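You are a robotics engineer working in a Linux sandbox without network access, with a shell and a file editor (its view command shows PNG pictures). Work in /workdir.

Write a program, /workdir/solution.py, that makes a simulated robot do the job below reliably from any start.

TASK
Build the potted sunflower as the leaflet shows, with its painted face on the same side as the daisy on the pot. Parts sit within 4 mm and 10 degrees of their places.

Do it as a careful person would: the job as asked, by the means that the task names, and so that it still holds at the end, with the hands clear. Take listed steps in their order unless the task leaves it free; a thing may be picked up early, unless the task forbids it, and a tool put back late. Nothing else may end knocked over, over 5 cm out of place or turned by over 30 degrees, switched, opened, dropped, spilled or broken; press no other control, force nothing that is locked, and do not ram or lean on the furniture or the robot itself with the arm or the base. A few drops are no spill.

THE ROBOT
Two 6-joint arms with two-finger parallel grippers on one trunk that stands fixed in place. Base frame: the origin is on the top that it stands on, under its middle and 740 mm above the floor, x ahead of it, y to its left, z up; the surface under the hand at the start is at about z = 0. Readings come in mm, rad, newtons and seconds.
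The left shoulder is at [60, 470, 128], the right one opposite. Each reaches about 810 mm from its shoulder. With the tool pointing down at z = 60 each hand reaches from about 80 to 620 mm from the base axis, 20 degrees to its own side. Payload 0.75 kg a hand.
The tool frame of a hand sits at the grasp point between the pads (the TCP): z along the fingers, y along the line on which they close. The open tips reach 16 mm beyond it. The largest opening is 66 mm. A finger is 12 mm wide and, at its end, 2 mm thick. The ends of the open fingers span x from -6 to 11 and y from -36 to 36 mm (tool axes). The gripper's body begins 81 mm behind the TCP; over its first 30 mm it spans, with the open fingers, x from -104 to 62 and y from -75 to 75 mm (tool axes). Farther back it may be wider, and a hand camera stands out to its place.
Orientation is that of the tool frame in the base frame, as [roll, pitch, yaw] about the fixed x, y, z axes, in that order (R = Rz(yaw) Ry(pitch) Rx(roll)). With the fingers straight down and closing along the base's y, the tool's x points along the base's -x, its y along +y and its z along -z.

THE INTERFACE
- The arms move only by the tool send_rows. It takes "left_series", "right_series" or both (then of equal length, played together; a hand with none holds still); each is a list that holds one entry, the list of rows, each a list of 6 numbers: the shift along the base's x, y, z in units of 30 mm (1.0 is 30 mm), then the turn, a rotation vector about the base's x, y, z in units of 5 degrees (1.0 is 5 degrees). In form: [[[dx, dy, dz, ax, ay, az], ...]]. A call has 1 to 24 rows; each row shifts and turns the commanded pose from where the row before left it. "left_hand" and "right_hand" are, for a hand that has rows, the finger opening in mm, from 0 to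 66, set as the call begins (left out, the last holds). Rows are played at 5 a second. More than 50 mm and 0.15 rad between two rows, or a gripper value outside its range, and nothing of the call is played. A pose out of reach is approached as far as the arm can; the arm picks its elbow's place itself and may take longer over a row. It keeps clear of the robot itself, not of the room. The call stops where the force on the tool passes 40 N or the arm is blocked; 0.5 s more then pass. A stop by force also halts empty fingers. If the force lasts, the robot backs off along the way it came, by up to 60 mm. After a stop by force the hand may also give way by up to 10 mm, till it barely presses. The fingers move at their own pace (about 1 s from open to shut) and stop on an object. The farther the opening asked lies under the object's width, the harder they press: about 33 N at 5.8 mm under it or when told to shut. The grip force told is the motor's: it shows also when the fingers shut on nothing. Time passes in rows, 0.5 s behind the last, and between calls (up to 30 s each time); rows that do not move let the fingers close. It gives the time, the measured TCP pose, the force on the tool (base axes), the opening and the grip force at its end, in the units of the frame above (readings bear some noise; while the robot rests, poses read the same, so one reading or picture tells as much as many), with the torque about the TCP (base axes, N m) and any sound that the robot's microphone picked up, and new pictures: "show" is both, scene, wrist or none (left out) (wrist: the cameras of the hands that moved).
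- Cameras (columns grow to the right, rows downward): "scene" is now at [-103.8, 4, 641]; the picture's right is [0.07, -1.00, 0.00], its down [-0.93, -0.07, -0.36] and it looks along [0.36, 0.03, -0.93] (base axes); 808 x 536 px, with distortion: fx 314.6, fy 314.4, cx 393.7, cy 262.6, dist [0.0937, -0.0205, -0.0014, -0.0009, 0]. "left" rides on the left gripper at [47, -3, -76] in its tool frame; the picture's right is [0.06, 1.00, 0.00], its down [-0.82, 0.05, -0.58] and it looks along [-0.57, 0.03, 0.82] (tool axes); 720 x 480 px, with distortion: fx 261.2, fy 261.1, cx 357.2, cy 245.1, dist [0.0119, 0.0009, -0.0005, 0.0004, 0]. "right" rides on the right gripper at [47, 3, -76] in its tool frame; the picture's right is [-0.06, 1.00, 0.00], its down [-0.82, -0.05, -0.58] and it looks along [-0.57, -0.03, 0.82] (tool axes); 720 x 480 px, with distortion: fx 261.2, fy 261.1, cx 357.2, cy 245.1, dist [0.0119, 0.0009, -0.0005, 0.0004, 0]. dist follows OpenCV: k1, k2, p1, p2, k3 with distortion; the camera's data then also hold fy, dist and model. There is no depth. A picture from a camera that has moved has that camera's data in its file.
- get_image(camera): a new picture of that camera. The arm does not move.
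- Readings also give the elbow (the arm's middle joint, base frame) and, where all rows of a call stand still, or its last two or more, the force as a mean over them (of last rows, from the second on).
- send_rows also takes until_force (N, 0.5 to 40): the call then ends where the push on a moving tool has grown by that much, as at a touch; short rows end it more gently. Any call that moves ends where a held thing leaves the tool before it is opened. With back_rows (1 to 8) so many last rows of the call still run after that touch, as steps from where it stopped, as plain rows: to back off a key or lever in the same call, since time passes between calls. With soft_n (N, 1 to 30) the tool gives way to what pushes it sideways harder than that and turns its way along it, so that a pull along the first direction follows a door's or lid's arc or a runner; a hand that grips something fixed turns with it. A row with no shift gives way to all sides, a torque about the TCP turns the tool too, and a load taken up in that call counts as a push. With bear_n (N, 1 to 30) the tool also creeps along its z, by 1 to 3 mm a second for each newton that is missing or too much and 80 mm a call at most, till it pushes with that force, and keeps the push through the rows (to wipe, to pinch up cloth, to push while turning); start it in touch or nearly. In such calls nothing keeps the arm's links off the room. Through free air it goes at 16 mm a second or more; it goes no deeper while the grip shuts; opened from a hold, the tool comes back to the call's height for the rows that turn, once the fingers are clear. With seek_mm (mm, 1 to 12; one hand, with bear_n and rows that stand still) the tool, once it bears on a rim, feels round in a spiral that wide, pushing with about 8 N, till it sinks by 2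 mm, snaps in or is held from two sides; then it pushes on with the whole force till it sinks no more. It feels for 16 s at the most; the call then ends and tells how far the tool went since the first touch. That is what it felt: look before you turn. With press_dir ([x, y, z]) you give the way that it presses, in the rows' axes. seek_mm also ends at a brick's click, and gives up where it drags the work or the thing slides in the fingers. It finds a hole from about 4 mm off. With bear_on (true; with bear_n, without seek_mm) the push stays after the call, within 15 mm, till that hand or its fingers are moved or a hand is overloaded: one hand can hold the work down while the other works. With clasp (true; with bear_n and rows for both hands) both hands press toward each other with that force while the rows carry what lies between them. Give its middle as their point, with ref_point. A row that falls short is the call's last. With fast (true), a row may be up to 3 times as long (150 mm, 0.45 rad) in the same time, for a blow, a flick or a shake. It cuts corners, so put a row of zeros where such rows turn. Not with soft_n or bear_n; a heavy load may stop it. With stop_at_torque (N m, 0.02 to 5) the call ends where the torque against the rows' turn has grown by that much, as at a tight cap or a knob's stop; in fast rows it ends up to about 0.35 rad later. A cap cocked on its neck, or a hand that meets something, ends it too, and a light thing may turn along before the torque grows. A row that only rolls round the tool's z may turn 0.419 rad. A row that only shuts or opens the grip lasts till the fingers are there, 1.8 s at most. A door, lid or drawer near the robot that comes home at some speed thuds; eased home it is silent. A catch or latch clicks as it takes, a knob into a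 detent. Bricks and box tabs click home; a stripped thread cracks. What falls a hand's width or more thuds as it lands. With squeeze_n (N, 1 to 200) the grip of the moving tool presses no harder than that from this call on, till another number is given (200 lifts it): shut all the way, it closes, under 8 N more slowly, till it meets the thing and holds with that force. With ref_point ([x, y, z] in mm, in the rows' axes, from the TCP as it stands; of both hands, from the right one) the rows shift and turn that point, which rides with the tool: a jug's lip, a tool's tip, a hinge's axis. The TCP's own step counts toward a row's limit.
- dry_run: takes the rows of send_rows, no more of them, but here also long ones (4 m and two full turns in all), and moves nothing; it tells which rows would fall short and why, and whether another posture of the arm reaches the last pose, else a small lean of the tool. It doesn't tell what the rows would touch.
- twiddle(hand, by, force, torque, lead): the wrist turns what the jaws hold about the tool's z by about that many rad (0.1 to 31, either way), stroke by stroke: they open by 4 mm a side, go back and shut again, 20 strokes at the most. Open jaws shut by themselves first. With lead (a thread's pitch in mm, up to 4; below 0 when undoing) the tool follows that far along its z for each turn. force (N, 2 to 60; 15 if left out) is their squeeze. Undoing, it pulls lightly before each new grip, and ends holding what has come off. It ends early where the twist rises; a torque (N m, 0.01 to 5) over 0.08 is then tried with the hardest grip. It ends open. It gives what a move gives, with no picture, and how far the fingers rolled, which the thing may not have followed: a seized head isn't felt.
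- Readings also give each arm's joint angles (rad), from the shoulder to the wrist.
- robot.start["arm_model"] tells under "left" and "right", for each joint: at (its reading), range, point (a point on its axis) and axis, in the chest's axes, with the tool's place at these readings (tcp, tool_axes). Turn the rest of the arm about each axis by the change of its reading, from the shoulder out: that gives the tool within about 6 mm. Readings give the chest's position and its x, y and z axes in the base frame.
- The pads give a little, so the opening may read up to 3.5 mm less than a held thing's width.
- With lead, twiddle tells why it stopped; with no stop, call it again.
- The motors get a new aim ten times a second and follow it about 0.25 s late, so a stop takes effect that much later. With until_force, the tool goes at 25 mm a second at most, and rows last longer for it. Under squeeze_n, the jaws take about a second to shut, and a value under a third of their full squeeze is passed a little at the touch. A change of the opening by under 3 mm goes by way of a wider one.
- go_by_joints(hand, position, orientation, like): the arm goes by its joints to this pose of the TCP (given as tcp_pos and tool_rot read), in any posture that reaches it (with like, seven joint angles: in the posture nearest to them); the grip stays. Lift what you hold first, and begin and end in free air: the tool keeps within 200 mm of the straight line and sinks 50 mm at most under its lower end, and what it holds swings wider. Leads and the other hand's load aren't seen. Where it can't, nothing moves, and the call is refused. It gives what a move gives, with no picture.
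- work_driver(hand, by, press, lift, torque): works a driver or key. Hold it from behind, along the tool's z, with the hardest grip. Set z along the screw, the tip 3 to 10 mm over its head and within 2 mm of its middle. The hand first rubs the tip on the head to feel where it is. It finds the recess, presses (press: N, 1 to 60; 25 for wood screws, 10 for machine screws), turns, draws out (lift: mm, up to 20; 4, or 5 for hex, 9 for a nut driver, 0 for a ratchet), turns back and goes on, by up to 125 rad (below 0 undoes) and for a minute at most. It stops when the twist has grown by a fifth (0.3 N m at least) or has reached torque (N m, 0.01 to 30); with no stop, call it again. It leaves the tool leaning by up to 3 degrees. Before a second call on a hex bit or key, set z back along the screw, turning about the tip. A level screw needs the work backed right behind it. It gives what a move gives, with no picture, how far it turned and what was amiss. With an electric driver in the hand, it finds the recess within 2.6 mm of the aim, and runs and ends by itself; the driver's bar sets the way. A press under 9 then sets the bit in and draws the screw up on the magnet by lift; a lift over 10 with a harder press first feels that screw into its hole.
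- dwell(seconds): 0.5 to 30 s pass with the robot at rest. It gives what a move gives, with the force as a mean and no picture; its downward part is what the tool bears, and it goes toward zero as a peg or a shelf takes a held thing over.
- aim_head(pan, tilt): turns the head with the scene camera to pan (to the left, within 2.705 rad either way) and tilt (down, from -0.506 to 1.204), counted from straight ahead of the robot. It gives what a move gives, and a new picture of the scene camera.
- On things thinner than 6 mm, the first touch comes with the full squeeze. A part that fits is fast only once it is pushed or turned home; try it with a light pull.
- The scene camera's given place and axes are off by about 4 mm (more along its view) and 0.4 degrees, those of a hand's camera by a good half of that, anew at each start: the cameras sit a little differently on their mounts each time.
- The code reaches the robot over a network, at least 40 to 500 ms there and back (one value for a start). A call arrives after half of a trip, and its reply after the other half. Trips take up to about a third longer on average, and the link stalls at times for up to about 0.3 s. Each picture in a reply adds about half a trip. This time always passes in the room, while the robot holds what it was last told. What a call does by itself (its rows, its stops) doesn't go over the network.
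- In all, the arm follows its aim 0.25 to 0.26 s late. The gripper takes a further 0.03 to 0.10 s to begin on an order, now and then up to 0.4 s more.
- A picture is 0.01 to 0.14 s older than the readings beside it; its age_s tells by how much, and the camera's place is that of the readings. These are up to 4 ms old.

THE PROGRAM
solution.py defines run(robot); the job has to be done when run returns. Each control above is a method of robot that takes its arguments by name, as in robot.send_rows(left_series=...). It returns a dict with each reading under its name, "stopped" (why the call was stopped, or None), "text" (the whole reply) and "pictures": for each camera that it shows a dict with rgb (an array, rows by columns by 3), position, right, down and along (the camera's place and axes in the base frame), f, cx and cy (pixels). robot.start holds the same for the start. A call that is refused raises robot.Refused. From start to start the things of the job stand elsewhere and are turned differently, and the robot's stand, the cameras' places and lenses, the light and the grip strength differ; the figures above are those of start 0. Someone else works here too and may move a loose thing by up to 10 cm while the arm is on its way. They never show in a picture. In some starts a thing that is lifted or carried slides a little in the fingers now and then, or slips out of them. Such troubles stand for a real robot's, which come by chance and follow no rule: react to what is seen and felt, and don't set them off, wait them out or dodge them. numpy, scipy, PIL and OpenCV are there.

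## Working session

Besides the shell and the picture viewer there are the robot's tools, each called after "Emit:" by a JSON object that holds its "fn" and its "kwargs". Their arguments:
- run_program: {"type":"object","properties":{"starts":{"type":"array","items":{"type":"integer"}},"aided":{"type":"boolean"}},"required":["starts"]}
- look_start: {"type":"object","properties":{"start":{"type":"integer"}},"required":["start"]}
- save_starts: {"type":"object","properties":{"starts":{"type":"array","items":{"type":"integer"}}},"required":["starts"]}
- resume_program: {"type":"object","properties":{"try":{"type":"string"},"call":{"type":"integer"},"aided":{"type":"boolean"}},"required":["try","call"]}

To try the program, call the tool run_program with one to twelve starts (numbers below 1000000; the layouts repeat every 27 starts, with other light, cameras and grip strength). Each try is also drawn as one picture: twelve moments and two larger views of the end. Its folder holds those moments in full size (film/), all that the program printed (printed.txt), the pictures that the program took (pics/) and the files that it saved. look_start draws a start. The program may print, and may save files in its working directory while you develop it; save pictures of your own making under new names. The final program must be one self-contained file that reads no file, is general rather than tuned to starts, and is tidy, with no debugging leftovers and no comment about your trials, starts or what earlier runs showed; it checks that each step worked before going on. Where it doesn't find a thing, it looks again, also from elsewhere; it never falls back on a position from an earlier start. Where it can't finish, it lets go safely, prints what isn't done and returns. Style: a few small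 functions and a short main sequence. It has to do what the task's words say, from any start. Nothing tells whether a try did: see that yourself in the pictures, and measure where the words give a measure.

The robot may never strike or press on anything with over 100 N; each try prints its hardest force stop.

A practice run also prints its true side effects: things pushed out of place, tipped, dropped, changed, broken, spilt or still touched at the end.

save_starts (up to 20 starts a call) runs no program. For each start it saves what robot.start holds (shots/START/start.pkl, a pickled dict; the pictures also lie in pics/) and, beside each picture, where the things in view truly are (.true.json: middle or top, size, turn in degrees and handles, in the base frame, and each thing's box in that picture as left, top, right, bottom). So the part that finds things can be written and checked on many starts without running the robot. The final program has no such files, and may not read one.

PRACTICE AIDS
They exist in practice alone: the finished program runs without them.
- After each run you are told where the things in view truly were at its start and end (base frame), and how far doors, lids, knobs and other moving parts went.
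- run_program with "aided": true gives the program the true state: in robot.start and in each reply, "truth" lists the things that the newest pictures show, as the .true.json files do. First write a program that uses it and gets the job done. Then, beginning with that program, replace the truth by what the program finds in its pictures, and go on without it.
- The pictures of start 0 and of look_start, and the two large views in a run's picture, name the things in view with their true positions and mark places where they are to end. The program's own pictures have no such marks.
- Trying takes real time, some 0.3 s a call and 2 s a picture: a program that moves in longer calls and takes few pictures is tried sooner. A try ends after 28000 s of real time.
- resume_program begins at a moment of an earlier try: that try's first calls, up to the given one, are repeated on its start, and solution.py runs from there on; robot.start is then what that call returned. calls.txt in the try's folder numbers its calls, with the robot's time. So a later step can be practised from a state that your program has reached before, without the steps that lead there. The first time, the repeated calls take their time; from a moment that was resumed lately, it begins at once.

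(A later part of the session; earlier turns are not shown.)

```bash
cd /workdir; cat src/c_see.py
```

```text
# ---------------------------------------------------------------- seeing

class Guess:
    """Six unknown numbers, expected to lie within their spread of zero."""

    def __init__(self, spread):
        self.spread, self.value = np.array(spread, float), np.zeros(6)

    def pose(self):
        return pose(self.value[:3], self.value[3:])


def loose(degrees, millimetres):
    return Guess([degrees] * 3 + [millimetres] * 3)


class Thing:
    """A shape with a pose in the base frame or, while an arm holds it, in that arm's tool frame."""

    def __init__(self, shape, frame, arm=None):
        self.shape, self.frame, self.arm, self.guess, self.cloud = shape, frame, arm, loose(0.01, 0.01), None
        self.middle = shape[0][2].mean(0)

    def local(self):
        """The pose with the guess, which turns a held thing about the pads and any other about its middle."""
        if self.arm:
            return pose(shift=PAD) @ self.guess.pose() @ pose(shift=-PAD) @ self.frame
        return self.frame @ pose(shift=self.middle) @ self.guess.pose() @ pose(shift=-self.middle)

    def pose(self, reading=None):
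        return self.arm.tool(reading) @ self.local() if self.arm else self.local()

    def centre(self):
        return moved(self.pose(), self.middle)

    def doubt(self, guess):
        """Takes the pose found so far as the start of a new guess."""
        self.frame, self.guess = self.local(), guess
        return guess

    def points(self):
        if self.cloud is None:
            self.cloud = skin(self.shape, 4 if self.shape[0][0] > 1 else 7)
        return self.cloud


class Shot:
    """One picture with the readings that go with it."""

    def __init__(self, picture, reading, arms, arm=None):
        self.lens, self.reading, self.arm = picture, reading, arm
        self.told = framed([picture["right"], picture["down"], picture["along"]], picture["position"])
        self.slack = loose(0.1, 0.4) if arm else loose(0.4, 4)
        self.hands = [Thing(fingers(each.read("grip_width", reading)) + HAND * (each is not arm), pose(), each) for each in arms]
        self.rgb = picture["rgb"].astype(np.float32)
        smooth = cv2.GaussianBlur(self.rgb, (0, 0), 0.8)
        red, green, blue = cv2.split(smooth)
        self.tints = {
            "green": np.clip(((green - np.maximum(red, blue)) / (green + 25) - 0.05) / 0.15, 0, 1),
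            "clay": np.clip(((red - green) / (red + 25) - 0.13) / 0.12, 0, 1),
            "yellow": np.clip(((2 * green - red - blue) / (green + 25) - 0.12) / 0.15, 0, 1) * (red > green),
            "dark": -np.log((red + green + blue) / 3 + 15) / 0.8,
            "any": np.log(smooth + 15) / 0.8,
        }

    def camera(self):
        if not self.arm:
            return self.told @ self.slack.pose()
        return self.arm.amend(self.reading) @ self.told @ self.arm.mount.pose() @ self.slack.pose()

    def relative(self, thing):
        """A thing's pose in the camera's frame; what rides on the same hand is spared the slack."""
        seen = inv(self.camera()) @ thing.pose(self.reading)
        return self.slack.pose() @ seen if self.arm and thing.arm is self.arm else seen

    def project(self, points):
        """Pixels of points in the camera's frame."""
        flat = points[..., :2] / np.maximum(points[..., 2:], 2)
        x, y = flat[..., :1], flat[..., 1:]
        k1, k2, p1, p2, _ = self.lens["dist"]
        r2 = np.minimum(x * x + y * y, 3)
        bent = flat * (1 + k1 * r2 + k2 * r2 * r2 + 2 * (p2 * x + p1 * y) * (r2 < 3)) + r2 * [p2, p1]
        return bent * [self.lens["f"], self.lens["fy"]] + [self.lens["cx"], self.lens["cy"]]

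    def pixels(self, points):
        return self.project(moved(inv(self.camera()), points))

    def ground(self, pixels, height):
        """Where the rays through these pixels cross a level plane."""
        lens = np.array([[self.lens["f"], 0, self.lens["cx"]], [0, self.lens["fy"], self.lens["cy"]], [0, 0, 1]])
        flat = cv2.undistortPoints(np.array(pixels, float).reshape(-1, 1, 2), lens, np.array(self.lens["dist"], float))
        camera = self.camera()
        rays = np.c_[flat[:, 0], np.ones(len(flat))] @ camera[:3, :3].T
        return camera[:3, 3] + rays * (height - camera[2, 3]) / np.minimum(rays[:, 2:], -1e-3)


def sample(image, pixels, how=cv2.INTER_LINEAR):
    return cv2.remap(image, pixels.astype(np.float32), None, how, borderMode=cv2.BORDER_REPLICATE)


def contrast(inside, outside):
    """How much a tint falls off, or how much a full colour changes."""
    return inside - outside if inside.ndim == 2 else norm(inside - outside, axis=2)


def rim(corners):
    """Those corners of a solid (camera's frame) that make its outline, in their order."""
    corners = corners[corners[:, 2] > 3]
    if len(corners) < 3:
        return corners[:0]
    return corners[cv2.convexHull(np.float32(300 * corners[:, :2] / corners[:, 2:]), returnPoints=False)[:, 0]]


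def layers(shot, things):
    """A picture of which layer is uppermost at each pixel."""
    image = np.zeros(shot.rgb.shape[:2], np.uint8)
    solids = [(layer, moved(seen, corners)) for thing in dict.fromkeys([*things, *shot.hands]) for seen in [shot.relative(thing)]
              for layer, _, corners in thing.shape]
    for layer, corners in sorted(solids, key=lambda solid: solid[0]):
        ring = rim(corners)
        if layer and len(ring):
            cv2.fillConvexPoly(image, np.int32(shot.project(ring) * 8), layer, shift=3)
    image[:2] = image[-2:] = image[:, :2] = image[:, -2:] = 255
    return image


def outline(shot, thing, mask, spacing=2.5):
    """Yields for each solid its tint and the points, pixels and outward normals of its visible outline."""
    seen = shot.relative(thing)
    for layer, tint, corners in thing.shape:
        ring = rim(moved(seen, corners))
        if not tint or len(ring) < 3:
            continue
        ring = np.vstack([ring, ring[:1]])
        steps = np.diff(shot.project(ring), axis=0)
        lengths = norm(steps, axis=1) + 1e-9
        ends = np.cumsum(lengths)
        along = np.arange(spacing / 2, ends[-1], max(spacing, ends[-1] / 250))
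        if len(along) < 3:
            continue
        side = np.searchsorted(ends, along)
        back = ((ends[side] - along) / lengths[side])[:, None]
        points = back * ring[side] + (1 - back) * ring[side + 1]
        pixels, normals = shot.project(points), steps[side, ::-1] * [1, -1] / lengths[side, None]
        near = sample(mask, pixels[:, None] + normals[:, None] * [[-1], [1.8], [3]], cv2.INTER_NEAREST)
        free = (near[:, 0] <= layer) & (near[:, 1:] < layer).all(1)
        if free.any():
            yield tint, points[free], pixels[free], normals[free]


def find_edges(shot, tint, pixels, normals, reach):
    """How far along each normal the tint ends, and whether such an edge is there at all."""
    steps = np.arange(-reach - 1.5, reach + 2)
    profile = sample(shot.tints[tint], pixels[:, None] + normals[:, None] * steps[:, None])
    drops = contrast(profile[:, :-3], profile[:, 3:])
    places = steps[:-3] + 1.5
    best = np.argmax(np.minimum(drops, 1.2) * np.exp(-0.5 * (places / reach) ** 2), axis=1)
    offsets, fine = places[best], np.arange(-2, 2.1, 0.5)
    for _ in range(2):
        colours = sample(shot.rgb, pixels[:, None] + normals[:, None] * (offsets[:, None] + fine)[..., None])
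        change = ((colours[:, 2:] - colours[:, :-2]) ** 2).sum(2) ** 2 + 1e-6
        offsets = offsets + change @ fine[1:-1] / change.sum(1)
    return offsets, drops[np.arange(len(best)), best] > 0.3


def measure(shot, thing, mask, reach):
    """The outline's misfit in pixels, its slope by a small motion in the camera's frame, and what was found."""
    found = [(points, normals, *find_edges(shot, tint, pixels, normals, reach))
             for tint, points, pixels, normals in outline(shot, thing, mask)]
    if not found:
        return np.zeros(0), np.zeros((0, 6)), np.zeros(0, bool)
    points, normals, offsets, there = map(np.concatenate, zip(*found))
    slope = np.c_[normals, -(normals * points[:, :2]).sum(1) / points[:, 2]] * shot.lens["f"] / points[:, 2:]
    return offsets, np.c_[np.cross(points, slope), slope], there


def leverage(shot, thing, guesses):
    """How the thing moves in the camera's frame with each unknown number."""
    before, result = inv(shot.relative(thing)), np.zeros((6, 6 * len(guesses)))
    used = [shot.slack, thing.guess] + [g for arm in (shot.arm, thing.arm) if arm for g in (arm.offsets, arm.mount)]
    for index, guess in enumerate(guesses):
        for axis in range(6 * (guess in used)):
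            guess.value[axis] += 1e-4
            step = shot.relative(thing) @ before
            guess.value[axis] -= 1e-4
            result[:, 6 * index + axis] = np.r_[step[2, 1], step[0, 2], step[1, 0], step[:3, 3]] / 1e-4
    return result


def fit(sights, guesses, others=(), reaches=(6, 4, 3, 2, 2)):
    """Adjusts the guesses till each (shot, thing) pair's outline lies on the edges in the picture.

    Returns for each pair how many outline points are in view and how many of them lie on an edge.
    """
    shots = list(dict.fromkeys(shot for shot, _ in sights))
    things = list(dict.fromkeys([thing for _, thing in sights] + list(others)))
    guesses = list(guesses) + [shot.slack for shot in shots]
    spread = np.concatenate([guess.spread for guess in guesses] + [np.full(len(sights), 0.3)])
    for reach in reaches:
        masks = {shot: layers(shot, things) for shot in shots}
        rows, misfits, counts = [], [], []
        for (shot, thing), swell in zip(sights, np.eye(len(sights))):
            offsets, slopes, there = measure(shot, thing, masks[shot], reach)
            rows.append(np.c_[slopes[there] @ leverage(shot, thing, guesses), np.tile(swell, (there.sum(), 1))])
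            misfits.append(offsets[there])
            counts.append((len(offsets), np.sum(there & (abs(offsets) < 1.2))))
        rows, misfits = np.vstack(rows), np.concatenate(misfits)
        values = np.concatenate([guess.value for guess in guesses] + [np.zeros(len(sights))])
        step = np.zeros(len(values))
        for scale in np.geomspace(reach, max(0.5, reach / 8), 5):
            weighted = rows.T / (1 + ((misfits - rows @ step) / scale) ** 2) ** 2 / max(0.6, scale / 2) ** 2
            step = np.linalg.solve(weighted @ rows + np.diag(spread ** -2.0), weighted @ misfits - values / spread ** 2)
        for guess, change in zip(guesses, step[:6 * len(guesses)].reshape(-1, 6)):
            guess.value += change
    return np.array(counts)


def slide(shot, thing, mask, reach, stride=2.0):
    """Slides the outline over the picture; returns the best match (0 to 1) and its shift in pixels."""
    grid = np.arange(-(reach // stride), reach // stride + 1) * stride
    shifts = np.stack(np.meshgrid(grid, grid), -1).reshape(-1, 2)
    score, count = np.zeros(len(shifts)), 0
    for tint, _, pixels, normals in outline(shot, thing, mask, spacing=1.5 * stride):
        inside, outside = (sample(shot.tints[tint], (pixels + side * stride * normals)[:, None] + shifts) for side in (-0.8, 1.1))
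        score += np.clip(contrast(inside, outside), -0.3, 1).sum(0)
        count += len(pixels)
    best = np.argmax(score - 1e-3 * norm(shifts, axis=1))
    return score[best] / max(count, 10), shifts[best]


def aim(shot, thing, reach):
    """Turns the camera's slack so that the thing's outline comes to lie where it matches best."""
    score, shift = slide(shot, thing, layers(shot, [thing]), reach)
    centre = moved(shot.relative(thing), thing.middle)
    before = centre / centre[2]
    after = before + np.r_[shift / shot.lens["f"], 0]
    shot.slack.value[:3] += np.degrees(np.cross(after / norm(after), before / norm(before)))
    return score


def candidates(shot, shape, tint, rests, known):
    """The poses of a shape that best explain a patch of its tint, with their scores."""
    taken = cv2.dilate(layers(shot, [thing for thing in known if thing.shape is not LEAFLET]), np.ones((3, 3))) > 0
    patches = cv2.morphologyEx(np.uint8((shot.tints[tint] > 0.5) & ~taken), cv2.MORPH_CLOSE, np.ones((5, 5)))
    _, _, boxes, middles = cv2.connectedComponentsWithStats(patches)
    found = []
    for (_, _, width, height, area), middle in zip(boxes[1:], middles[1:]):
        for rest, yaws in rests:
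            thing = Thing(shape, rest)
            level = thing.centre()[2]
            spot = shot.ground(middle, level)[0]
            scale = shot.lens["f"] / norm(spot - shot.camera()[:3, 3])
            if area < 150 * scale ** 2 or not on_bench(spot, known):
                continue
            for yaw in yaws:
                thing.frame = pose(yaw * Z) @ rest
                thing.frame[:3, 3] += spot - thing.centre()
                stride = max(2, 3 * scale)
                score, shift = slide(shot, thing, layers(shot, [thing]), max(width, height) / 3 + 2 * stride, stride)
                found.append((score, pose(shift=shot.ground(middle + shift, level)[0] - spot) @ thing.frame))
    return sorted(found, key=lambda entry: -entry[0])


def on_bench(spot, known):
    """Whether a spot lies between the arms and not behind the leaflet."""
    hidden = any(abs(x) < 215 and y > -92 for thing in known if thing.shape is LEAFLET for x, y, _ in [moved(inv(thing.pose()), spot)])
    return -100 < spot[0] < 600 and abs(spot[1]) < 520 and not hidden
```

```bash
cd /workdir; cat src/d_arm.py src/e_plan.py
```

```text
# ---------------------------------------------------------------- the arms

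class Arm:
    """One arm: its kinematics, the errors of its readings and its plain motions."""
    JOINTS = [0, 1, 3, 4, 5, 6]
    LOWEST = np.array([-2.2, -1.6, 0.5, -2.6, 0.3, -2.9])
    HIGHEST = np.array([2.2, 1.1, 2.85, 2.6, 2.1, 2.9])

    def __init__(self, bench, side):
        start = bench.robot.start
        model, chest = start["arm_model"][side], np.array(start["chest position"])
        self.bench, self.side = bench, side
        self.zero, axes, points = (np.array(model[key])[self.JOINTS] for key in ("at", "axis", "point"))
        self.axes, self.points = axes / norm(axes, axis=1)[:, None], points + chest
        self.home = framed(model["tool_axes"], model["tcp"] + chest)
        self.offsets, self.mount = Guess([1.2, 1.2, 1.2, 3, 3, 3]), loose(0.3, 2.5)
        self.command = self.joints()

    def read(self, name, reading=None):
        return (reading or self.bench.reading)[f"{self.side}_{name}"]

    def joints(self, reading=None):
        return np.array(self.read("joint angles", reading))[self.JOINTS]

    def links(self, joints):
        """How each link has moved from where the arm model gives it."""
        result = [np.eye(4)]
        for axis, point, angle in zip(self.axes, self.points, np.degrees(joints - self.zero)):
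            step = pose(axis * angle)
            step[:3, 3] = point - step[:3, :3] @ point
            result.append(result[-1] @ step)
        return np.array(result[1:])

    def forward(self, joints):
        """The tool's pose as the motors tell it."""
        return self.links(joints)[-1] @ self.home

    def true(self, joints):
        return self.forward(joints + np.radians(self.offsets.value))

    def amend(self, reading=None):
        """Turns a pose as it is read into the true one."""
        joints = self.joints(reading)
        return self.true(joints) @ inv(self.forward(joints))

    def tool(self, reading=None):
        turn = Rotation.from_euler("xyz", self.read("tool_rot", reading)).as_rotvec(degrees=True)
        return self.amend(reading) @ pose(turn, self.read("tcp_pos", reading))

    def pivots(self, joints):
        """The true tool pose, and each joint's axis and a point on it."""
        links = self.links(joints + np.radians(self.offsets.value))
        axes, points = (np.einsum("nij,nj->ni", links[:, :3, :3], vectors) for vectors in (self.axes, self.points))
        return links[-1] @ self.home, axes, points + links[:, :3, 3]

    def toward(self, goal, joints, now=None):
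        """The change of the joints that takes the tool to a pose nearby."""
        tool, axes, points = self.pivots(joints)
        slopes = np.c_[np.degrees(axes), np.cross(axes, tool[:3, 3] - points)]
        return np.linalg.solve(slopes @ slopes.T + np.eye(6), slopes @ gap(goal, tool if now is None else now))

    def solve(self, goal, near=None):
        """Joint angles that bring the tool to a pose, or None."""
        reach = moved(goal, -200 * Z) - self.points[1]
        if norm(reach) > 605:
            return None
        joints = np.array([np.arctan2(reach[1], reach[0]) * self.axes[0, 2], 0, 1.5, 0, 1.5, 0]) if near is None else near
        for _ in range(25):
            step = self.toward(goal, joints)
            joints = joints + step / max(1, 1.5 * abs(step).max())
            if abs(step).max() < 1e-3:
                if joints[4] < 0:
                    joints = joints * [1, 1, 1, 1, -1, 1] + [0, 0, 0, np.pi, 0, np.pi]
                joints = (joints + np.pi) % (2 * np.pi) - np.pi
                return joints if np.all((joints > self.LOWEST) & (joints < self.HIGHEST)) else None
        return None

    def send(self, commands, opening=None):
        """Plays commanded joint angles, a row for each."""
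        poses = [self.forward(joints) for joints in [self.command, *commands]]
        rows = [(np.roll(gap(b, a), 3) / [30, 30, 30, 5, 5, 5]).tolist() for a, b in zip(poses, poses[1:])]
        grip = {} if opening is None else {self.side + "_hand": opening}
        for first in range(0, len(rows), 24):
            self.bench.reading = self.bench.robot.send_rows(**{self.side + "_series": [rows[first:first + 24]]}, **grip)
            if self.bench.reading["stopped"]:
                self.command = self.joints()
                raise Trouble(f"the {self.side} arm was stopped: {self.bench.reading['stopped']}")
        self.command = commands[-1]

    def grip(self, opening):
        self.send([self.command] * 6, opening)

    def follow(self, corners, opening=None, pace=35):
        """Goes through these joint angles, at so many mm a row."""
        commands = [self.command]
        for corner in corners:
            way = np.linspace(commands[-1], corner, 9)
            poses = [self.forward(joints) for joints in way]
            steps = np.array([gap(b, a) for a, b in zip(poses, poses[1:])])
            rows = 8 * max(norm(steps[:, 3:], axis=1).max(), 5 * norm(steps[:, :3], axis=1).max()) / pace
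            commands += [*np.linspace(way[0], corner, int(rows) + 2)[1:], corner]
        self.send(commands[1:] + commands[-1:], opening)

    def glide(self, goal, stride, resistance=9):
        """Goes straight to a pose in strides, making up for the lag; False if something pushes back."""
        last = self.tool()
        way, calm = gap(goal, last), np.array(self.read("force"))
        strides = int(max(norm(way[3:]), 3 * norm(way[:3])) / stride) + 1
        for _ in range(strides):
            ahead = pose(way[:3] / strides) @ last
            ahead[:3, 3] = last[:3, 3] + way[3:] / strides
            step = self.toward(ahead, self.joints(), last) + 0.5 * self.toward(last, self.joints(), self.tool())
            self.send([self.command + step / 2, self.command + step])
            last = ahead
            if (calm - self.read("force")) @ way[3:] > resistance * norm(way[3:]):
                return False
        return True

    def settle(self, goal, across=0.8, along=1.5):
        """Creeps up on a pose; the joints stick and slip, so it stops as soon as it is near enough."""
        for _ in range(14):
            miss = gap(goal, self.tool())
            if norm(miss[3:5]) < across and abs(miss[5]) < along and norm(miss[:3]) < 0.8:
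                return
            gain = np.clip(norm(miss[3:]) / 8, 0.45, 0.8)
            self.send([self.command + gain * self.toward(goal, self.joints(), self.tool())])


# ---------------------------------------------------------------- moving among the things

FINGER_SKIN, HAND_SKIN = skin(fingers(0)[2:], 4), skin(HAND, 10)
LIMB_SKIN = skin([(0, None, block(*[(-40, 40)] * 3, bevel=20))], 18)


class Bench:
    """The robot, and what is known of the things in front of it."""

    def __init__(self, robot):
        self.robot, self.reading, self.dice = robot, robot.start, np.random.default_rng(0)
        self.arms = self.left, self.right = Arm(self, "left"), Arm(self, "right")
        self.things, self.built = {"robot": Thing(MAST + SHOULDERS, pose())}, ["pot"]

    def other(self, arm):
        return self.left if arm is self.right else self.right

    def shoot(self, *arms):
        """A picture from the camera of each of these hands."""
        self.reading = self.robot.send_rows(**{arm.side + "_series": [[[0] * 6]] for arm in arms}, show="wrist")
        return [Shot(self.reading["pictures"][arm.side], self.reading, self.arms, arm) for arm in arms]

    def overview(self, pan=0.0):
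        self.reading = self.robot.aim_head(pan=pan, tilt=1.1)
        return Shot(self.reading["pictures"]["scene"], self.reading, self.arms)


def hand_points(opening):
    return np.vstack([(FINGER_SKIN + Y * opening / 2) * [1, side, 1] for side in (-1, 1)] + [HAND_SKIN])


class Room:
    """What one arm has to keep clear of."""

    def __init__(self, bench, arm, opening=None, without=(), floor=9):
        other, self.arm, self.floor = bench.other(arm), arm, floor
        things = [thing for thing in bench.things.values() if thing not in without]
        pivots = other.pivots(other.joints())[2]
        limbs = np.vstack([np.linspace(pivots[1], pivots[2], 6), np.linspace(pivots[2], pivots[4], 6)])
        self.tree = cKDTree(np.vstack([moved(thing.pose(), thing.points()) for thing in things if thing.arm is not arm]
                                      + [moved(other.tool(), hand_points(other.read("grip_width")))]
                                      + [LIMB_SKIN + limb for limb in limbs]))
        load = [moved(thing.local(), thing.points()) for thing in things if thing.arm is arm]
        self.hand = np.vstack(load + [hand_points(arm.read("grip_width") if opening is None else opening)])
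        self.padding = 6.0 * (np.arange(len(self.hand)) >= len(self.hand) - len(HAND_SKIN))

    def clearance(self, joints):
        tool, _, pivots = self.arm.pivots(joints)
        hand = moved(tool, self.hand)
        upper_arm, forearm = np.linspace(pivots[1], pivots[2], 6), np.linspace(pivots[2], pivots[4], 8)
        nearest = np.minimum(self.tree.query(hand, distance_upper_bound=50)[0], hand[:, 2] - self.floor + 3)
        return min((nearest - self.padding).min(), self.tree.query(forearm)[0].min() - 48,
                   norm(hand[::12, None] - upper_arm, axis=2).min() - 55, 44)

    def comfort(self, tool):
        """How much room, in mm, the arm has at a pose, both from things and from its joints' limits."""
        joints = self.arm.solve(tool)
        if joints is None:
            return -99
        return min(self.clearance(joints), 2 + 60 * np.minimum(joints - Arm.LOWEST, Arm.HIGHEST - joints).min())


def span(a, b):
    """About how far the hand sweeps between two sets of joint angles."""
    return norm((a - b) * [550, 550, 400, 230, 230, 110], axis=-1)


def travel(bench, arm, goal, opening=None, margin=20):
    """Takes the arm to these joint angles by a way that keeps clear of everything."""
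    room, ends = Room(bench, arm, opening), np.array([arm.joints(), goal])
    tight = [room.clearance(end) - 2 for end in ends]

    def clear(a, b):
        way = bench.dice.permutation(np.linspace(a, b, int(span(a, b) / 15) + 2))
        return all(room.clearance(joints) > min(margin, *(tight + 0.15 * span(ends, joints))) for joints in way)

    lifts = sorted(itertools.product((0, 0.15, 0.3, 0.55), repeat=2), key=sum)
    for trial in range(480):
        vias = ends - np.outer(lifts[trial % 16], np.eye(6)[1]) + bench.dice.normal(0, 0.015 * (trial // 16), (2, 6))
        vias = np.clip(vias, np.minimum(Arm.LOWEST, ends), np.maximum(Arm.HIGHEST, ends))
        if clear(*vias) and clear(ends[0], vias[0]) and clear(vias[1], goal):
            return arm.follow([*vias, goal] if trial else [goal], opening)
    raise Trouble(f"the {arm.side} arm finds no clear way")


def upright(heading, lean, point):
    """A tool pose with the fingers down, swung by the lean toward the heading."""
    return pose(heading * Z, point) @ pose((180 - lean) * Y)


def park(bench, arm):
    return arm.solve(upright(0, 0, (200, np.sign(arm.points[0, 1]) * 410, 300)))


def look(bench, arm, point, distance, elevation, seen=(), margin=15, toward=None, rolled=0):
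    """Takes a picture of a point from about this distance and elevation, from another side than before."""
    room, wishes = Room(bench, arm, 66), []
    sides = [shot.camera()[:2, 3] - point[:2] for shot in seen]
    for _ in range(500):
        heading, roll = bench.dice.uniform(-180, 180, 2)
        farther, steeper = abs(bench.dice.normal(0, 45)), bench.dice.normal(0, 12)
        ray = pose(heading * Z, point) @ pose((90 + elevation + steeper) * Y) @ pose(roll * Z, (0, 0, -distance - farther))
        apart = [abs((heading - np.degrees(np.arctan2(-y, -x)) + 180) % 360 - 180) for x, y in sides]
        cost = farther / 40 + abs(steeper) / 12 + abs(roll - rolled) / 120 - min([80] + [min(a, 200 - a) for a in apart]) / 20
        if toward is not None:
            cost += abs((heading - toward + 180) % 360 - 180) / 25
        wishes.append((cost, ray))
    for _, ray in sorted(wishes, key=lambda wish: wish[0]):
        joints = arm.solve(ray @ pose(20 * Y) @ pose(shift=-CAMERA))
        sight = np.linspace(ray[:3, 3], point, 12)[:7]
        if joints is not None and room.clearance(joints) > margin and room.tree.query(sight)[0].min() > 15:
            try:
                travel(bench, arm, joints, 66, margin + 5)
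            except Trouble:
                continue
            return bench.shoot(arm)[0]
    raise Trouble(f"the {arm.side} hand finds no place to look from")
```

```bash
cd /workdir; cat src/f_find.py src/g_build.py
```

```text
# ---------------------------------------------------------------- finding the things

def resting(shape, turn, level=4):
    """The pose of a shape that is turned over like this and lies on a level."""
    frame = pose(turn)
    return lifted(frame, level - min(moved(frame, corners)[:, 2].min() for _, _, corners in shape))


KINDS = {   # name: shape, tint of its patch, and the poses and yaws in which it may stand or lie
    "pot": (POT, "clay", [(pose(), [0])]),
    "leaflet": (LEAFLET, "clay", [(pose(), range(-126, -53, 3))]),
    "disc": (DISC, "yellow", [(pose(shift=70 * Z), range(-180, 0, 8))]),
    "leaves": (LEAVES, "green", [(resting(LEAVES, REST), range(0, 180, 10))]),
    "stem": (STEM, "green", [(resting(STEM, REST, 11), [0, 30, 60])]),
    "clip": (CLIP, "green", [(resting(CLIP, REST), range(0, 180, 20)), (resting(CLIP, 75 * X), range(0, 360, 20))]),
}


def share(counts):
    """What part of the outline in view lies on edges."""
    total, matched = np.sum(counts, axis=0)
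    return matched / max(total, 30)


def survey(bench, names):
    """Parks the arms and finds these things roughly in the head's picture."""
    for arm in bench.arms:
        travel(bench, arm, park(bench, arm))
    shot = bench.overview()
    for name in names:
        bench.things.pop(name, None)
    for name in names:
        found = candidates(shot, *KINDS[name], bench.things.values())
        if not found or found[0][0] < 0.4:
            raise Trouble(f"the {name} is not to be seen")
        thing = bench.things[name] = Thing(KINDS[name][0], found[0][1])
        if name in ("stem", "disc"):
            bench.things.setdefault("stand of the " + name, Thing(SOCKET if name == "stem" else HOLDER, thing.frame))


def calibrate(bench):
    """Looks at the pot from all round with both hands, and fits each arm's errors to these pictures."""
    pot, sights, shots = bench.things["pot"], [], []
    guesses = [pot.doubt(Guess([0.01, 0.01, 30, 8, 8, 0.01]))]
    for arm in bench.arms:
        own = []
        guesses += [arm.offsets, arm.mount]
        for distance, elevation, rolled in ((260, 60, 0), (230, 40, 0), (210, 65, 70), (210, 30, -50),
                                            (150, 80, 0), (200, 30, 50), (190, 60, -90), (200, 25, 150)):
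            shot = look(bench, arm, pot.centre() - 20 * Z, distance, elevation, own[-2:], 35 - 5 * min(len(own), 3), rolled=rolled)
            if len(own) < 2:
                sights.append((shot, shot.hands[bench.arms.index(arm)]))
                fit(sights[-1:], [arm.mount], reaches=(24, 16, 10, 6, 4, 2))
            if aim(shot, pot, 70) > 0.35:
                own.append(shot)
                sights.append((shot, pot))
                fit([sight for sight in sights if sight[0] in own], guesses[-2:], bench.things.values(), reaches=(6, 4, 3))
        if len(own) < 6:
            raise Trouble("the pot is not where it was seen")
        shots += own
    fit(sights, guesses, bench.things.values(), reaches=(4, 3, 2))
    pot.doubt(guesses[0].__class__(guesses[0].spread))
    pot.frame = pot.frame @ pose(daisy_turn(bench, shots) * Z)
    fit(sights, [pot.guess] + guesses[1:], bench.things.values(), reaches=(3, 2, 2, 2))


def daisy_turn(bench, shots):
    """By how many degrees the daisy lies off the pot's -y."""
    pot, turns = bench.things["pot"], np.arange(-180, 180, 2)
    outward = np.c_[np.sin(np.radians(turns)), -np.cos(np.radians(turns)), 0 * turns]
    wall = moved(pot.pose(), [outward * (38.7 + height / 6) + height * Z for height in range(20, 44, 2)])
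    normals, white, weight = (outward - Z / 6) @ pot.pose()[:3, :3].T, 0, 0.3
    for shot in shots:
        rays, pixels = shot.camera()[:3, 3] - wall, shot.pixels(wall)
        facing = np.maximum((rays * normals).sum(2) / norm(rays, axis=2) - 0.2, 0)
        facing *= sample(layers(shot, bench.things.values()), pixels, cv2.INTER_NEAREST) == POT[0][0]
        white, weight = white + (facing * (1 - sample(shot.tints["clay"], pixels))).sum(0), weight + facing.sum(0)
    profile = gaussian_filter1d(white / weight, 5, mode="wrap")
    if profile.max() < 0.3:
        raise Trouble("the daisy is not to be seen")
    return turns[np.argmax(profile)]


def locate(bench, arm, name):
    """Finds a loose part's pose exactly, from a few pictures of the hand's camera."""
    shape, tint, rests = KINDS[name]
    rough, shots = bench.things[name], []
    others = [thing for thing in bench.things.values() if thing is not rough]
    for elevation in (60, 40, 50):
        toward = yaw_of(rough.pose()) + 90 if name == "disc" else None
        shots.append(look(bench, arm, rough.centre(), 140 if name == "clip" else 180, elevation, shots, toward=toward))
    trials = []
    for frame in [rough.pose()] + [frame for _, frame in candidates(shots[0], shape, tint, rests, others)[:4]]:
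        thing = Thing(shape, frame)
        counts = fit([(shot, thing) for shot in shots], [thing.doubt(loose(15, 10))], others, reaches=(16, 12, 8, 6, 4, 3, 2, 2))
        trials.append((share(counts), thing))
    match, thing = max(trials, key=lambda trial: trial[0])
    if match < 0.5:
        raise Trouble(f"the {name} is not where it was seen")
    bench.things[name] = thing


# ---------------------------------------------------------------- building

Step = collections.namedtuple("Step", "name side base entry seat turns grip back width rise")
STEPS = [   # the part's height in its base's frame at entry and when seated; its symmetries; where it is gripped
    Step("stem", "right", "pot", 72, 42, (0, 90, 180, 270), 105 * Z, 0, 10, 75),
    Step("leaves", "right", "stem", 150, 64, (0, 180), 11.5 * Z, 0, 24, 48),
    Step("clip", "right", "stem", 150, 133, (0, 180), 30 * Z, 0, 15.5, 42),
    Step("disc", "left", "clip", 101, 84, (0,), REST, 32, 1.2, 58),
]


def grasp(step, flip, lean):
    """The tool's pose in the part's frame."""
    return upright(flip, lean, step.grip) @ pose(shift=-PAD - step.back * Z)


def choose_grasp(bench, arm, step):
    """A grasp that leaves room both where the part lies and where it goes; turns the part's frame to suit."""
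    thing = bench.things[step.name]
    seated = bench.things[step.base].pose() @ pose(shift=step.seat * Z)
    floor = min(9, moved(thing.pose(), thing.points())[:, 2].min() - 2)
    here, there = Room(bench, arm, step.width + 20, floor=floor), Room(bench, arm, step.width + 14, [thing])
    options = []
    for lean in range(-80, 81, 10):
        flips = sorted({180, *step.turns})
        picks = {flip: min(here.comfort(lifted(thing.pose() @ grasp(step, flip, lean), rise)) + 4 for rise in (0, step.rise)) for flip in flips}
        places = {flip: min(there.comfort(lifted(seated @ grasp(step, flip, lean), rise)) for rise in (0, step.entry - step.seat + 40)) for flip in flips}
        options += [(min(picks[a], places[b]), picks[a], places[b], a, b, lean) for a in flips for b in flips if (a - b) % 360 in step.turns]
    options = [option for option in options if option[0] > 4]
    if not options:
        raise Trouble(f"no grasp of the {step.name} leaves room")
    *_, a, b, lean = max(options, key=lambda option: min(option[1], 15) + min(option[2], 15) - abs(option[5]) / 12)
    thing.doubt(loose(1, 1))
    thing.frame = thing.frame @ pose((a - b) * Z)
    return grasp(step, b, lean)


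def pick(bench, arm, step):
    """Takes a part up, and checks that it is in the hand."""
    locate(bench, arm, step.name)
    thing, hold = bench.things[step.name], choose_grasp(bench, arm, step)
    travel(bench, arm, arm.solve(lifted(thing.pose() @ hold, step.rise)), 66)
    arm.settle(lifted(thing.pose() @ hold, step.rise), 1.5, 4)
    counts = fit([(shot, thing) for shot in bench.shoot(arm)], [thing.doubt(loose(1, 1))], bench.things.values())
    if share(counts) < 0.35:
        raise Trouble(f"the {step.name} was moved")
    tool = thing.pose() @ hold
    arm.grip(step.width + 20)
    arm.glide(lifted(tool, 3), 10)
    arm.settle(tool)
    arm.grip(0)
    if not step.width - 4.5 < arm.read("grip_width") < step.width + 2:
        let_go(bench, arm, step)
        raise Trouble(f"the fingers missed the {step.name}")
    frame = inv(arm.tool()) @ thing.pose()
    bench.things[step.name] = Thing(thing.shape, pose(shift=-frame[1, 3] * Y) @ frame, arm)
    arm.glide(lifted(arm.tool(), 32), 4, 20)
    arm.glide(lifted(tool, step.rise), 15, 20)


def let_go(bench, arm, step):
    thing = bench.things[step.name]
    bench.things[step.name] = Thing(thing.shape, thing.pose())
    arm.grip(step.width + 16)
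    arm.glide(lifted(arm.tool(), max(step.rise, step.entry - step.seat + 25)), 10, 20)


def in_hand():
    """A held part slides and turns between the pads, but hardly any other way."""
    return Guess([1.5, 6, 4, 3, 0.6, 3])


def sight_in(bench, arm, step, shots):
    """Fits the held part and its base to these pictures, so that each is known relative to the other."""
    held, base = bench.things[step.name], bench.things[step.base]
    for shot in shots:
        if shot.arm is not arm:
            shot.slack.spread = loose(0.4, 3).spread
    spread = [0.3, 0.3, 1, 4, 4, 3] if step.base == "pot" else [1.5, 1.5, 1, 4, 4, 3]
    sights = [(shot, thing) for shot in shots for thing in (held, base)]
    counts = fit(sights, [held.doubt(in_hand()), base.doubt(Guess(spread))], bench.things.values(), reaches=(12, 8, 6, 4, 3, 2, 2))
    if share(counts[::2]) < 0.4 or share(counts[1::2]) < 0.4:
        raise Trouble(f"the {step.name} or the {step.base} is not where it should be")


def place(bench, arm, step):
    """Brings the held part over its base, lines it up under the other hand's eye and pushes it home."""
    held, base, watcher = bench.things[step.name], bench.things[step.base], bench.other(arm)

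    def tool_at(height):
        return base.pose() @ pose(shift=height * Z) @ inv(held.local())

    fit([(shot, held) for shot in bench.shoot(arm)], [held.doubt(in_hand())], bench.things.values(), reaches=(12, 8, 6, 4, 3, 2))
    travel(bench, watcher, park(bench, watcher))
    travel(bench, arm, arm.solve(tool_at(step.entry + 35)))
    arm.glide(tool_at(step.entry + 14), 10)
    arm.settle(tool_at(step.entry + 12), 1, 2)
    mouth, shots = moved(base.pose(), (step.entry - 60 * (step.name == "disc")) * Z), []
    for _ in range(2):
        shots.append(look(bench, watcher, mouth, 150, 30 if step.base == "pot" else 10, shots))
    shots += bench.shoot(arm)
    sight_in(bench, arm, step, shots)
    for _ in range(6):
        arm.settle(tool_at(step.entry + 4), 0.4, 2)
        shots = shots[:2] + bench.shoot(watcher, arm)
        sight_in(bench, arm, step, shots)
        arm.settle(tool_at(step.entry + 3), 0.35, 2)
        if arm.glide(tool_at(step.entry - 8), 1.5, 7) and gap(arm.tool(), tool_at(step.entry))[5] < -4:
            break
        arm.glide(tool_at(step.entry + 5), 3)
    else:
        raise Trouble(f"the {step.name} does not go in")
    arm.glide(tool_at(step.seat - 25), 2.5, 10)
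    shots = bench.shoot(watcher, arm)
    let_go(bench, arm, step)
    bench.built.append(step.name)


def run(robot):
    bench = Bench(robot)
    for arm in bench.arms:
        arm.follow([park(bench, arm)], 66)
    survey(bench, list(KINDS))
    calibrate(bench)
    for step in STEPS:
        arm = getattr(bench, step.side)
        survey(bench, [name for name in KINDS if name not in bench.built + ["leaflet"]])
        pick(bench, arm, step)
        place(bench, arm, step)
    for arm in bench.arms:
        travel(bench, arm, park(bench, arm))
```

```bash
cd /workdir; cat dev/harness.py; cat tools/build.sh; cat tools/shape.py; cat tmp/t12.py
```

```text
# ======== development harness (not part of the final program)
import pickle, sys, time, traceback
np.set_printoptions(precision=1, suppress=True, linewidth=220)
TXT=open('log.txt','w'); REPLIES=[]; STATE={'n':0,'fits':0,'truth':{}, 'calls':0}
NAMES={'pot':'daisy pot','stem':'square stem','leaves':'leaf pair','clip':'disc clip','disc':'sunflower disc','leaflet':'sunflower leaflet'}
def say(*a): print(f"[{STATE['calls']}]",*a,file=TXT,flush=True)
def name_of(t): return next((k for k,v in KINDS.items() if v[0] is t.shape),'hand')
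def overlay(shot,things,others=(),size=330,label=''):
    mask=layers(shot,list(things)+list(others)); pts=[]
    for t in things:
        for tint,p,px,n in outline(shot,t,mask):
            o,th=find_edges(shot,tint,px,n,2); pts+=list(zip(px,th&(abs(o)<1.2)))
    a=np.array([p for p,_ in pts]) if pts else np.array([[0,0],[720,480]]); c=(a.min(0)+a.max(0))/2; r=(a.max(0)-a.min(0)).max()/2+12
    sc=size/2/r; M=np.array([[sc,0,-(c[0]-r)*sc],[0,sc,-(c[1]-r)*sc]])
    im=cv2.warpAffine(np.ascontiguousarray(shot.lens['rgb'][...,::-1]),M,(size,size),flags=cv2.INTER_CUBIC)
    for p,ok in pts: cv2.circle(im,tuple(np.int32((M[:,:2]@p+M[:,2])*8)),7,(255,0,0) if ok else (0,0,255),-1,cv2.LINE_AA,3)
    cv2.putText(im,label,(3,14),0,.45,(255,0,255),1)
    return im
def draw(sights,others,tag):
    shots=list(dict.fromkeys(s for s,_ in sights)); ims=[overlay(s,[t for q,t in sights if q is s],others,label=f"{tag} {s.arm.side if s.arm else ''}") for s in shots]
    cols=min(6,len(ims)); ims+=[ims[0]*0]*(-len(ims)%cols)
    cv2.imwrite(f"fit_{STATE['calls']:04d}_{STATE['fits']:03d}_{tag}.jpg",np.vstack([np.hstack(ims[i:i+cols]) for i in range(0,len(ims),cols)]))
_fit=fit
def fit(sights,guesses,others=(),**kw):
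    c=_fit(sights,guesses,others,**kw); who=sys._getframe(1).f_code.co_name; STATE['fits']+=1
    if who!='calibrate' or len(guesses)>4 or len(guesses)==1:
        say('fit',who,[name_of(t) for _,t in sights[:2]],' '.join(f'{b}/{a}' for a,b in c),*[g.value for g in guesses]); draw(sights,others,who)
    return c
def traced(f):
    def g(*a,**k):
        t=time.process_time()
        try: r=f(*a,**k)
        except Exception as e: say('!!',f.__name__,repr(e)); raise
        note=''
        if f.__name__ in('survey','locate','calibrate','pick','place','sight_in','let_go'):
            for n,th in a[0].things.items():
                T=STATE['truth'].get(NAMES.get(n))
                if T and (f.__name__=='survey' or n=='pot' or n in [getattr(x,'name',x) for x in a[1:] if not isinstance(x,list)]):
                    pts=np.vstack([c for _,_,c in th.shape]); mid=moved(th.pose(),(pts.min(0)+pts.max(0))/2)
                    note+=f" {n}{mid-T['centre']}y{(yaw_of(th.pose())-T['yaw']+180)%360-180:.1f}t{tilt_of(th.pose()):.1f}/{T['tilt']}"
        if f.__name__=='choose_grasp': note=f'lean {np.degrees(np.arctan2(norm(r[:2,2]),-r[2,2])):.0f}'
        if f.__name__=='daisy_turn': note=r
        say(f.__name__,[getattr(x,'name',getattr(x,'side',x)) for x in a[1:3] if hasattr(x,'side') or isinstance(x,str)],f'{time.process_time()-t:.1f}s',note); return r
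    return g
for _n in ('survey','locate','calibrate','pick','place','sight_in','let_go','choose_grasp','daisy_turn'): globals()[_n]=traced(globals()[_n])
def watched(f):
    def g(self,goal,*a,**k):
        STATE['goal']=goal; STATE['arm']=self; n=STATE['calls']; STATE['rows']=[]; r=f(self,goal,*a,**k); STATE['arm']=None
        say(' ',f.__name__,self.side,a,'->',r,STATE['calls']-n,'calls, miss',gap(self.tool(),goal),'w',self.read('grip_width'))
        if f.__name__=='glide' and a[0]<5: say('     ',' '.join(STATE['rows']))
        return r
    return g
Arm.glide=watched(Arm.glide); Arm.settle=watched(Arm.settle)
_send=Arm.send
def send(self,commands,*a,**k):
    _send(self,commands,*a,**k)
    if STATE.get('arm') is self: e=gap(self.tool(),STATE['goal']); STATE['rows'].append(f"({e[3]:.1f} {e[4]:.1f} {e[5]:.1f} F{self.read('force')[2]:.0f})")
    d=gap(self.forward(self.joints()),self.forward(self.command))
    if norm(d[3:])>22 or norm(d[:3])>4: say('   LAG',self.side,d,self.bench.reading['text'][:200].replace('\n',' '))
Arm.send=send
class Spy:
    def __init__(s,robot): s.robot=robot; s.start=robot.start; s.Refused=robot.Refused; s.note(robot.start)
    def note(s,r):
        REPLIES.append(r); STATE['truth'].update({t['name']:t for t in r.get('truth') or []})
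        for line in r.get('text','').split('\n'):
            if 'sound' in line.lower() or 'left the' in line: say('TEXT',line)
        if r.get('stopped'): say('STOPPED',r['stopped'])
    def __getattr__(s,n):
        def call(**k):
            r=getattr(s.robot,n)(**k); STATE['calls']+=1; s.note(r); return r
        return call
_run=run
def run(robot):
    try: _run(Spy(robot))
    except Exception: say(traceback.format_exc()); print(traceback.format_exc()[-700:])
    finally: pickle.dump(REPLIES,open('log.pkl','wb')); print('calls',STATE['calls'],'cpu',round(time.process_time()))
#!/bin/bash
cd /workdir; cat src/*.py > solution.py; for f in "$@"; do echo >> solution.py; cat $f >> solution.py; done; python -m py_compile solution.py && wc -l solution.py
"""dev helpers: overlay + shape parameter fitting"""
import pickle,sys,os
os.environ.setdefault('OMP_NUM_THREADS','1')
src=''.join(open('/workdir/src/'+f).read() for f in sorted(os.listdir('/workdir/src')) if f.endswith('.py'))
exec(compile(src,'src','exec'))
np.set_printoptions(precision=2,suppress=True,linewidth=200)
def overlay(shot,things,others=(),box=None,sc=3,size=420,label=''):
    mask=layers(shot,list(things)+list(others)); pts=[]
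    for t in things:
        for tint,p,px,n in outline(shot,t,mask):
            o,th=find_edges(shot,tint,px,n,2); pts+=list(zip(px,th&(abs(o)<1.2)))
    if box is None:
        a=np.array([p for p,_ in pts]) if pts else np.array([[0,0],[720,480]]); c=(a.min(0)+a.max(0))/2; r=(a.max(0)-a.min(0)).max()/2+12; box=(c[0]-r,c[1]-r,2*r)
    sc=size/box[2]; M=np.array([[sc,0,-box[0]*sc],[0,sc,-box[1]*sc]])
    im=cv2.warpAffine(np.ascontiguousarray(shot.lens['rgb'][...,::-1]),M,(size,size),flags=cv2.INTER_CUBIC)
    for p,ok in pts: cv2.circle(im,tuple(np.int32((M[:,:2]@p+M[:,2])*8)),9,(255,0,0) if ok else (0,0,255),-1,cv2.LINE_AA,3)
    cv2.putText(im,label,(3,14),0,.45,(255,0,255),1)
    return im
def mosaic(ims,cols,name='/workdir/tmp/m.png'):
    ims=list(ims)
    while len(ims)%cols: ims.append(ims[0]*0)
    cv2.imwrite(name,np.vstack([np.hstack(ims[i:i+cols]) for i in range(0,len(ims),cols)]))
def shapefit(sights,guesses,makers,p0,others=(),iters=6,sig=3.0,reach=3,swell=0.002):
    """makers: {thing: f(p)->shape}. Joint Gauss-Newton on poses + shape parameters."""
    p=np.array(p0,float); shots=list(dict.fromkeys(s for s,_ in sights)); things=list(dict.fromkeys([t for _,t in sights]+list(others)))
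    guesses=list(guesses)+[s.slack for s in shots]; spread=np.concatenate([g.spread for g in guesses]+[np.broadcast_to(sig,len(p)),[swell]])
    for it in range(iters):
        for t,f in makers.items(): t.shape=f(p)
        rows=[];mis=[]; masks={s:layers(s,things) for s in shots}
        for s,t in sights:
            lev=leverage(s,t,guesses); seen=s.relative(t); full=t.shape
            var=[makers[t](p+0.05*e) for e in np.eye(len(p))] if t in makers else None
            for k in range(len(full)):
                t.shape=[full[k]]
                for tint,pt,px,n in outline(s,t,masks[s]):
                    o,th=find_edges(s,tint,px,n,reach); sl=np.c_[n,-(n*pt[:,:2]).sum(1)/pt[:,2]]*s.lens['f']/pt[:,2:]
                    def sup(c):
                        r=s.project(rim(moved(seen,c))); e=np.roll(r,-1,0)-r; ok=norm(e,axis=1)>1e-6; nn=(e[:,::-1]*[1,-1])[ok]/norm(e[ok],axis=1)[:,None]
                        return -((px[:,None]-r[ok])*nn).sum(2).max(1)
                    D=np.array([(sup(v[k][2])-sup(full[k][2]))/0.05 for v in var]).T if var else np.zeros((len(o),len(p)))
                    rows.append(np.c_[np.c_[np.cross(pt,sl),sl]@lev,D,np.ones(len(o))][th]); mis.append(o[th])
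            t.shape=full
        rows=np.vstack(rows);mis=np.concatenate(mis); val=np.concatenate([g.value for g in guesses]+[p-p0,[0]]); step=val*0
        for scale in np.geomspace(reach,0.7,5):
            w=rows.T/(1+((mis-rows@step)/scale)**2)**2/.36; step=np.linalg.solve(w@rows+np.diag(spread**-2.),w@mis-val/spread**2)
        for g,c in zip(guesses,step[:6*len(guesses)].reshape(-1,6)): g.value+=c
        p+=step[6*len(guesses):-1]
    for t,f in makers.items(): t.shape=f(p)
    print('p',p,'swell',step[-1].round(2),'med px',np.median(abs(mis-rows@step)).round(3),'n',len(mis))
    return p
import json
class FakeBench:
    def __init__(b,st):
        b.robot=b; b.start=b.reading=st; b.arms=[Arm(b,s) for s in('left','right')]
def truth(n):
    T={}
    for c in('scene','left','right'): T.update({t['name']:t for t in json.load(open(f'/workdir/shots/{n}/pics/000_{c}.true.json'))['things']})
    return T
def start(n):
    st=pickle.load(open(f'/workdir/shots/{n}/start.pkl','rb')); return st,Shot(st['pictures']['scene'],st,FakeBench(st).arms),truth(n)
# offline: grasp feasibility on all layouts, from the truth
exec(open('tools/shape.py').read())
import time
NAMES={'pot':'daisy pot','stem':'square stem','leaves':'leaf pair','clip':'disc clip','disc':'sunflower disc','leaflet':'sunflower leaflet'}
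class R: pass
def bench_of(n):
    st,sh,T=start(n); r=R(); r.start=st; b=Bench(r); b.reading=dict(st)
    for a in b.arms: put(b,a,park(b,a))
    for k,v in NAMES.items():
        if v not in T: f=candidates(sh,*KINDS[k],[])[0][1]
        else:
            t=T[v]; z=t['centre'][2] if k=='disc' else t['foot_top_z'][0]; f=pose(t['yaw']*Z,t['centre'][:2]+[z])
        b.things[k]=Thing(KINDS[k][0],f)
    b.things['s']=Thing(SOCKET,b.things['stem'].frame); b.things['h']=Thing(HOLDER,b.things['disc'].frame)
    return b
def put(b,a,q):
    T=a.forward(q); b.reading[a.side+'_joint angles']=np.insert(q,2,0); b.reading[a.side+'_tcp_pos']=T[:3,3]; b.reading[a.side+'_tool_rot']=Rotation.from_matrix(T[:3,:3]).as_euler('xyz'); a.command=q
if __name__=='__main__':
  for n in range(27):
    b=bench_of(n); out=f'{n:2}'; t0=time.time()
    for s in STEPS:
        a=getattr(b,s.side); goal=b.things[s.base].pose()@pose(shift=s.seat*Z)
        try:
            g=choose_grasp(b,a,s); th=b.things[s.name]
            out+=f' | {s.name} lean {np.degrees(np.arctan2(g[:2,2]@(-g[:2,0])/norm(g[:2,0]),-g[2,2])):4.0f} {Room(b,a,s.width+20,floor=-5).comfort(th.pose()@g):3.0f} {Room(b,a,s.width+14,[th]).comfort(goal@g):3.0f}'
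        except Trouble as e: out+=f' | {s.name} NONE          '
        b.things[s.name]=Thing(KINDS[s.name][0],goal)
    print(out,f'{time.time()-t0:.1f}s')
```

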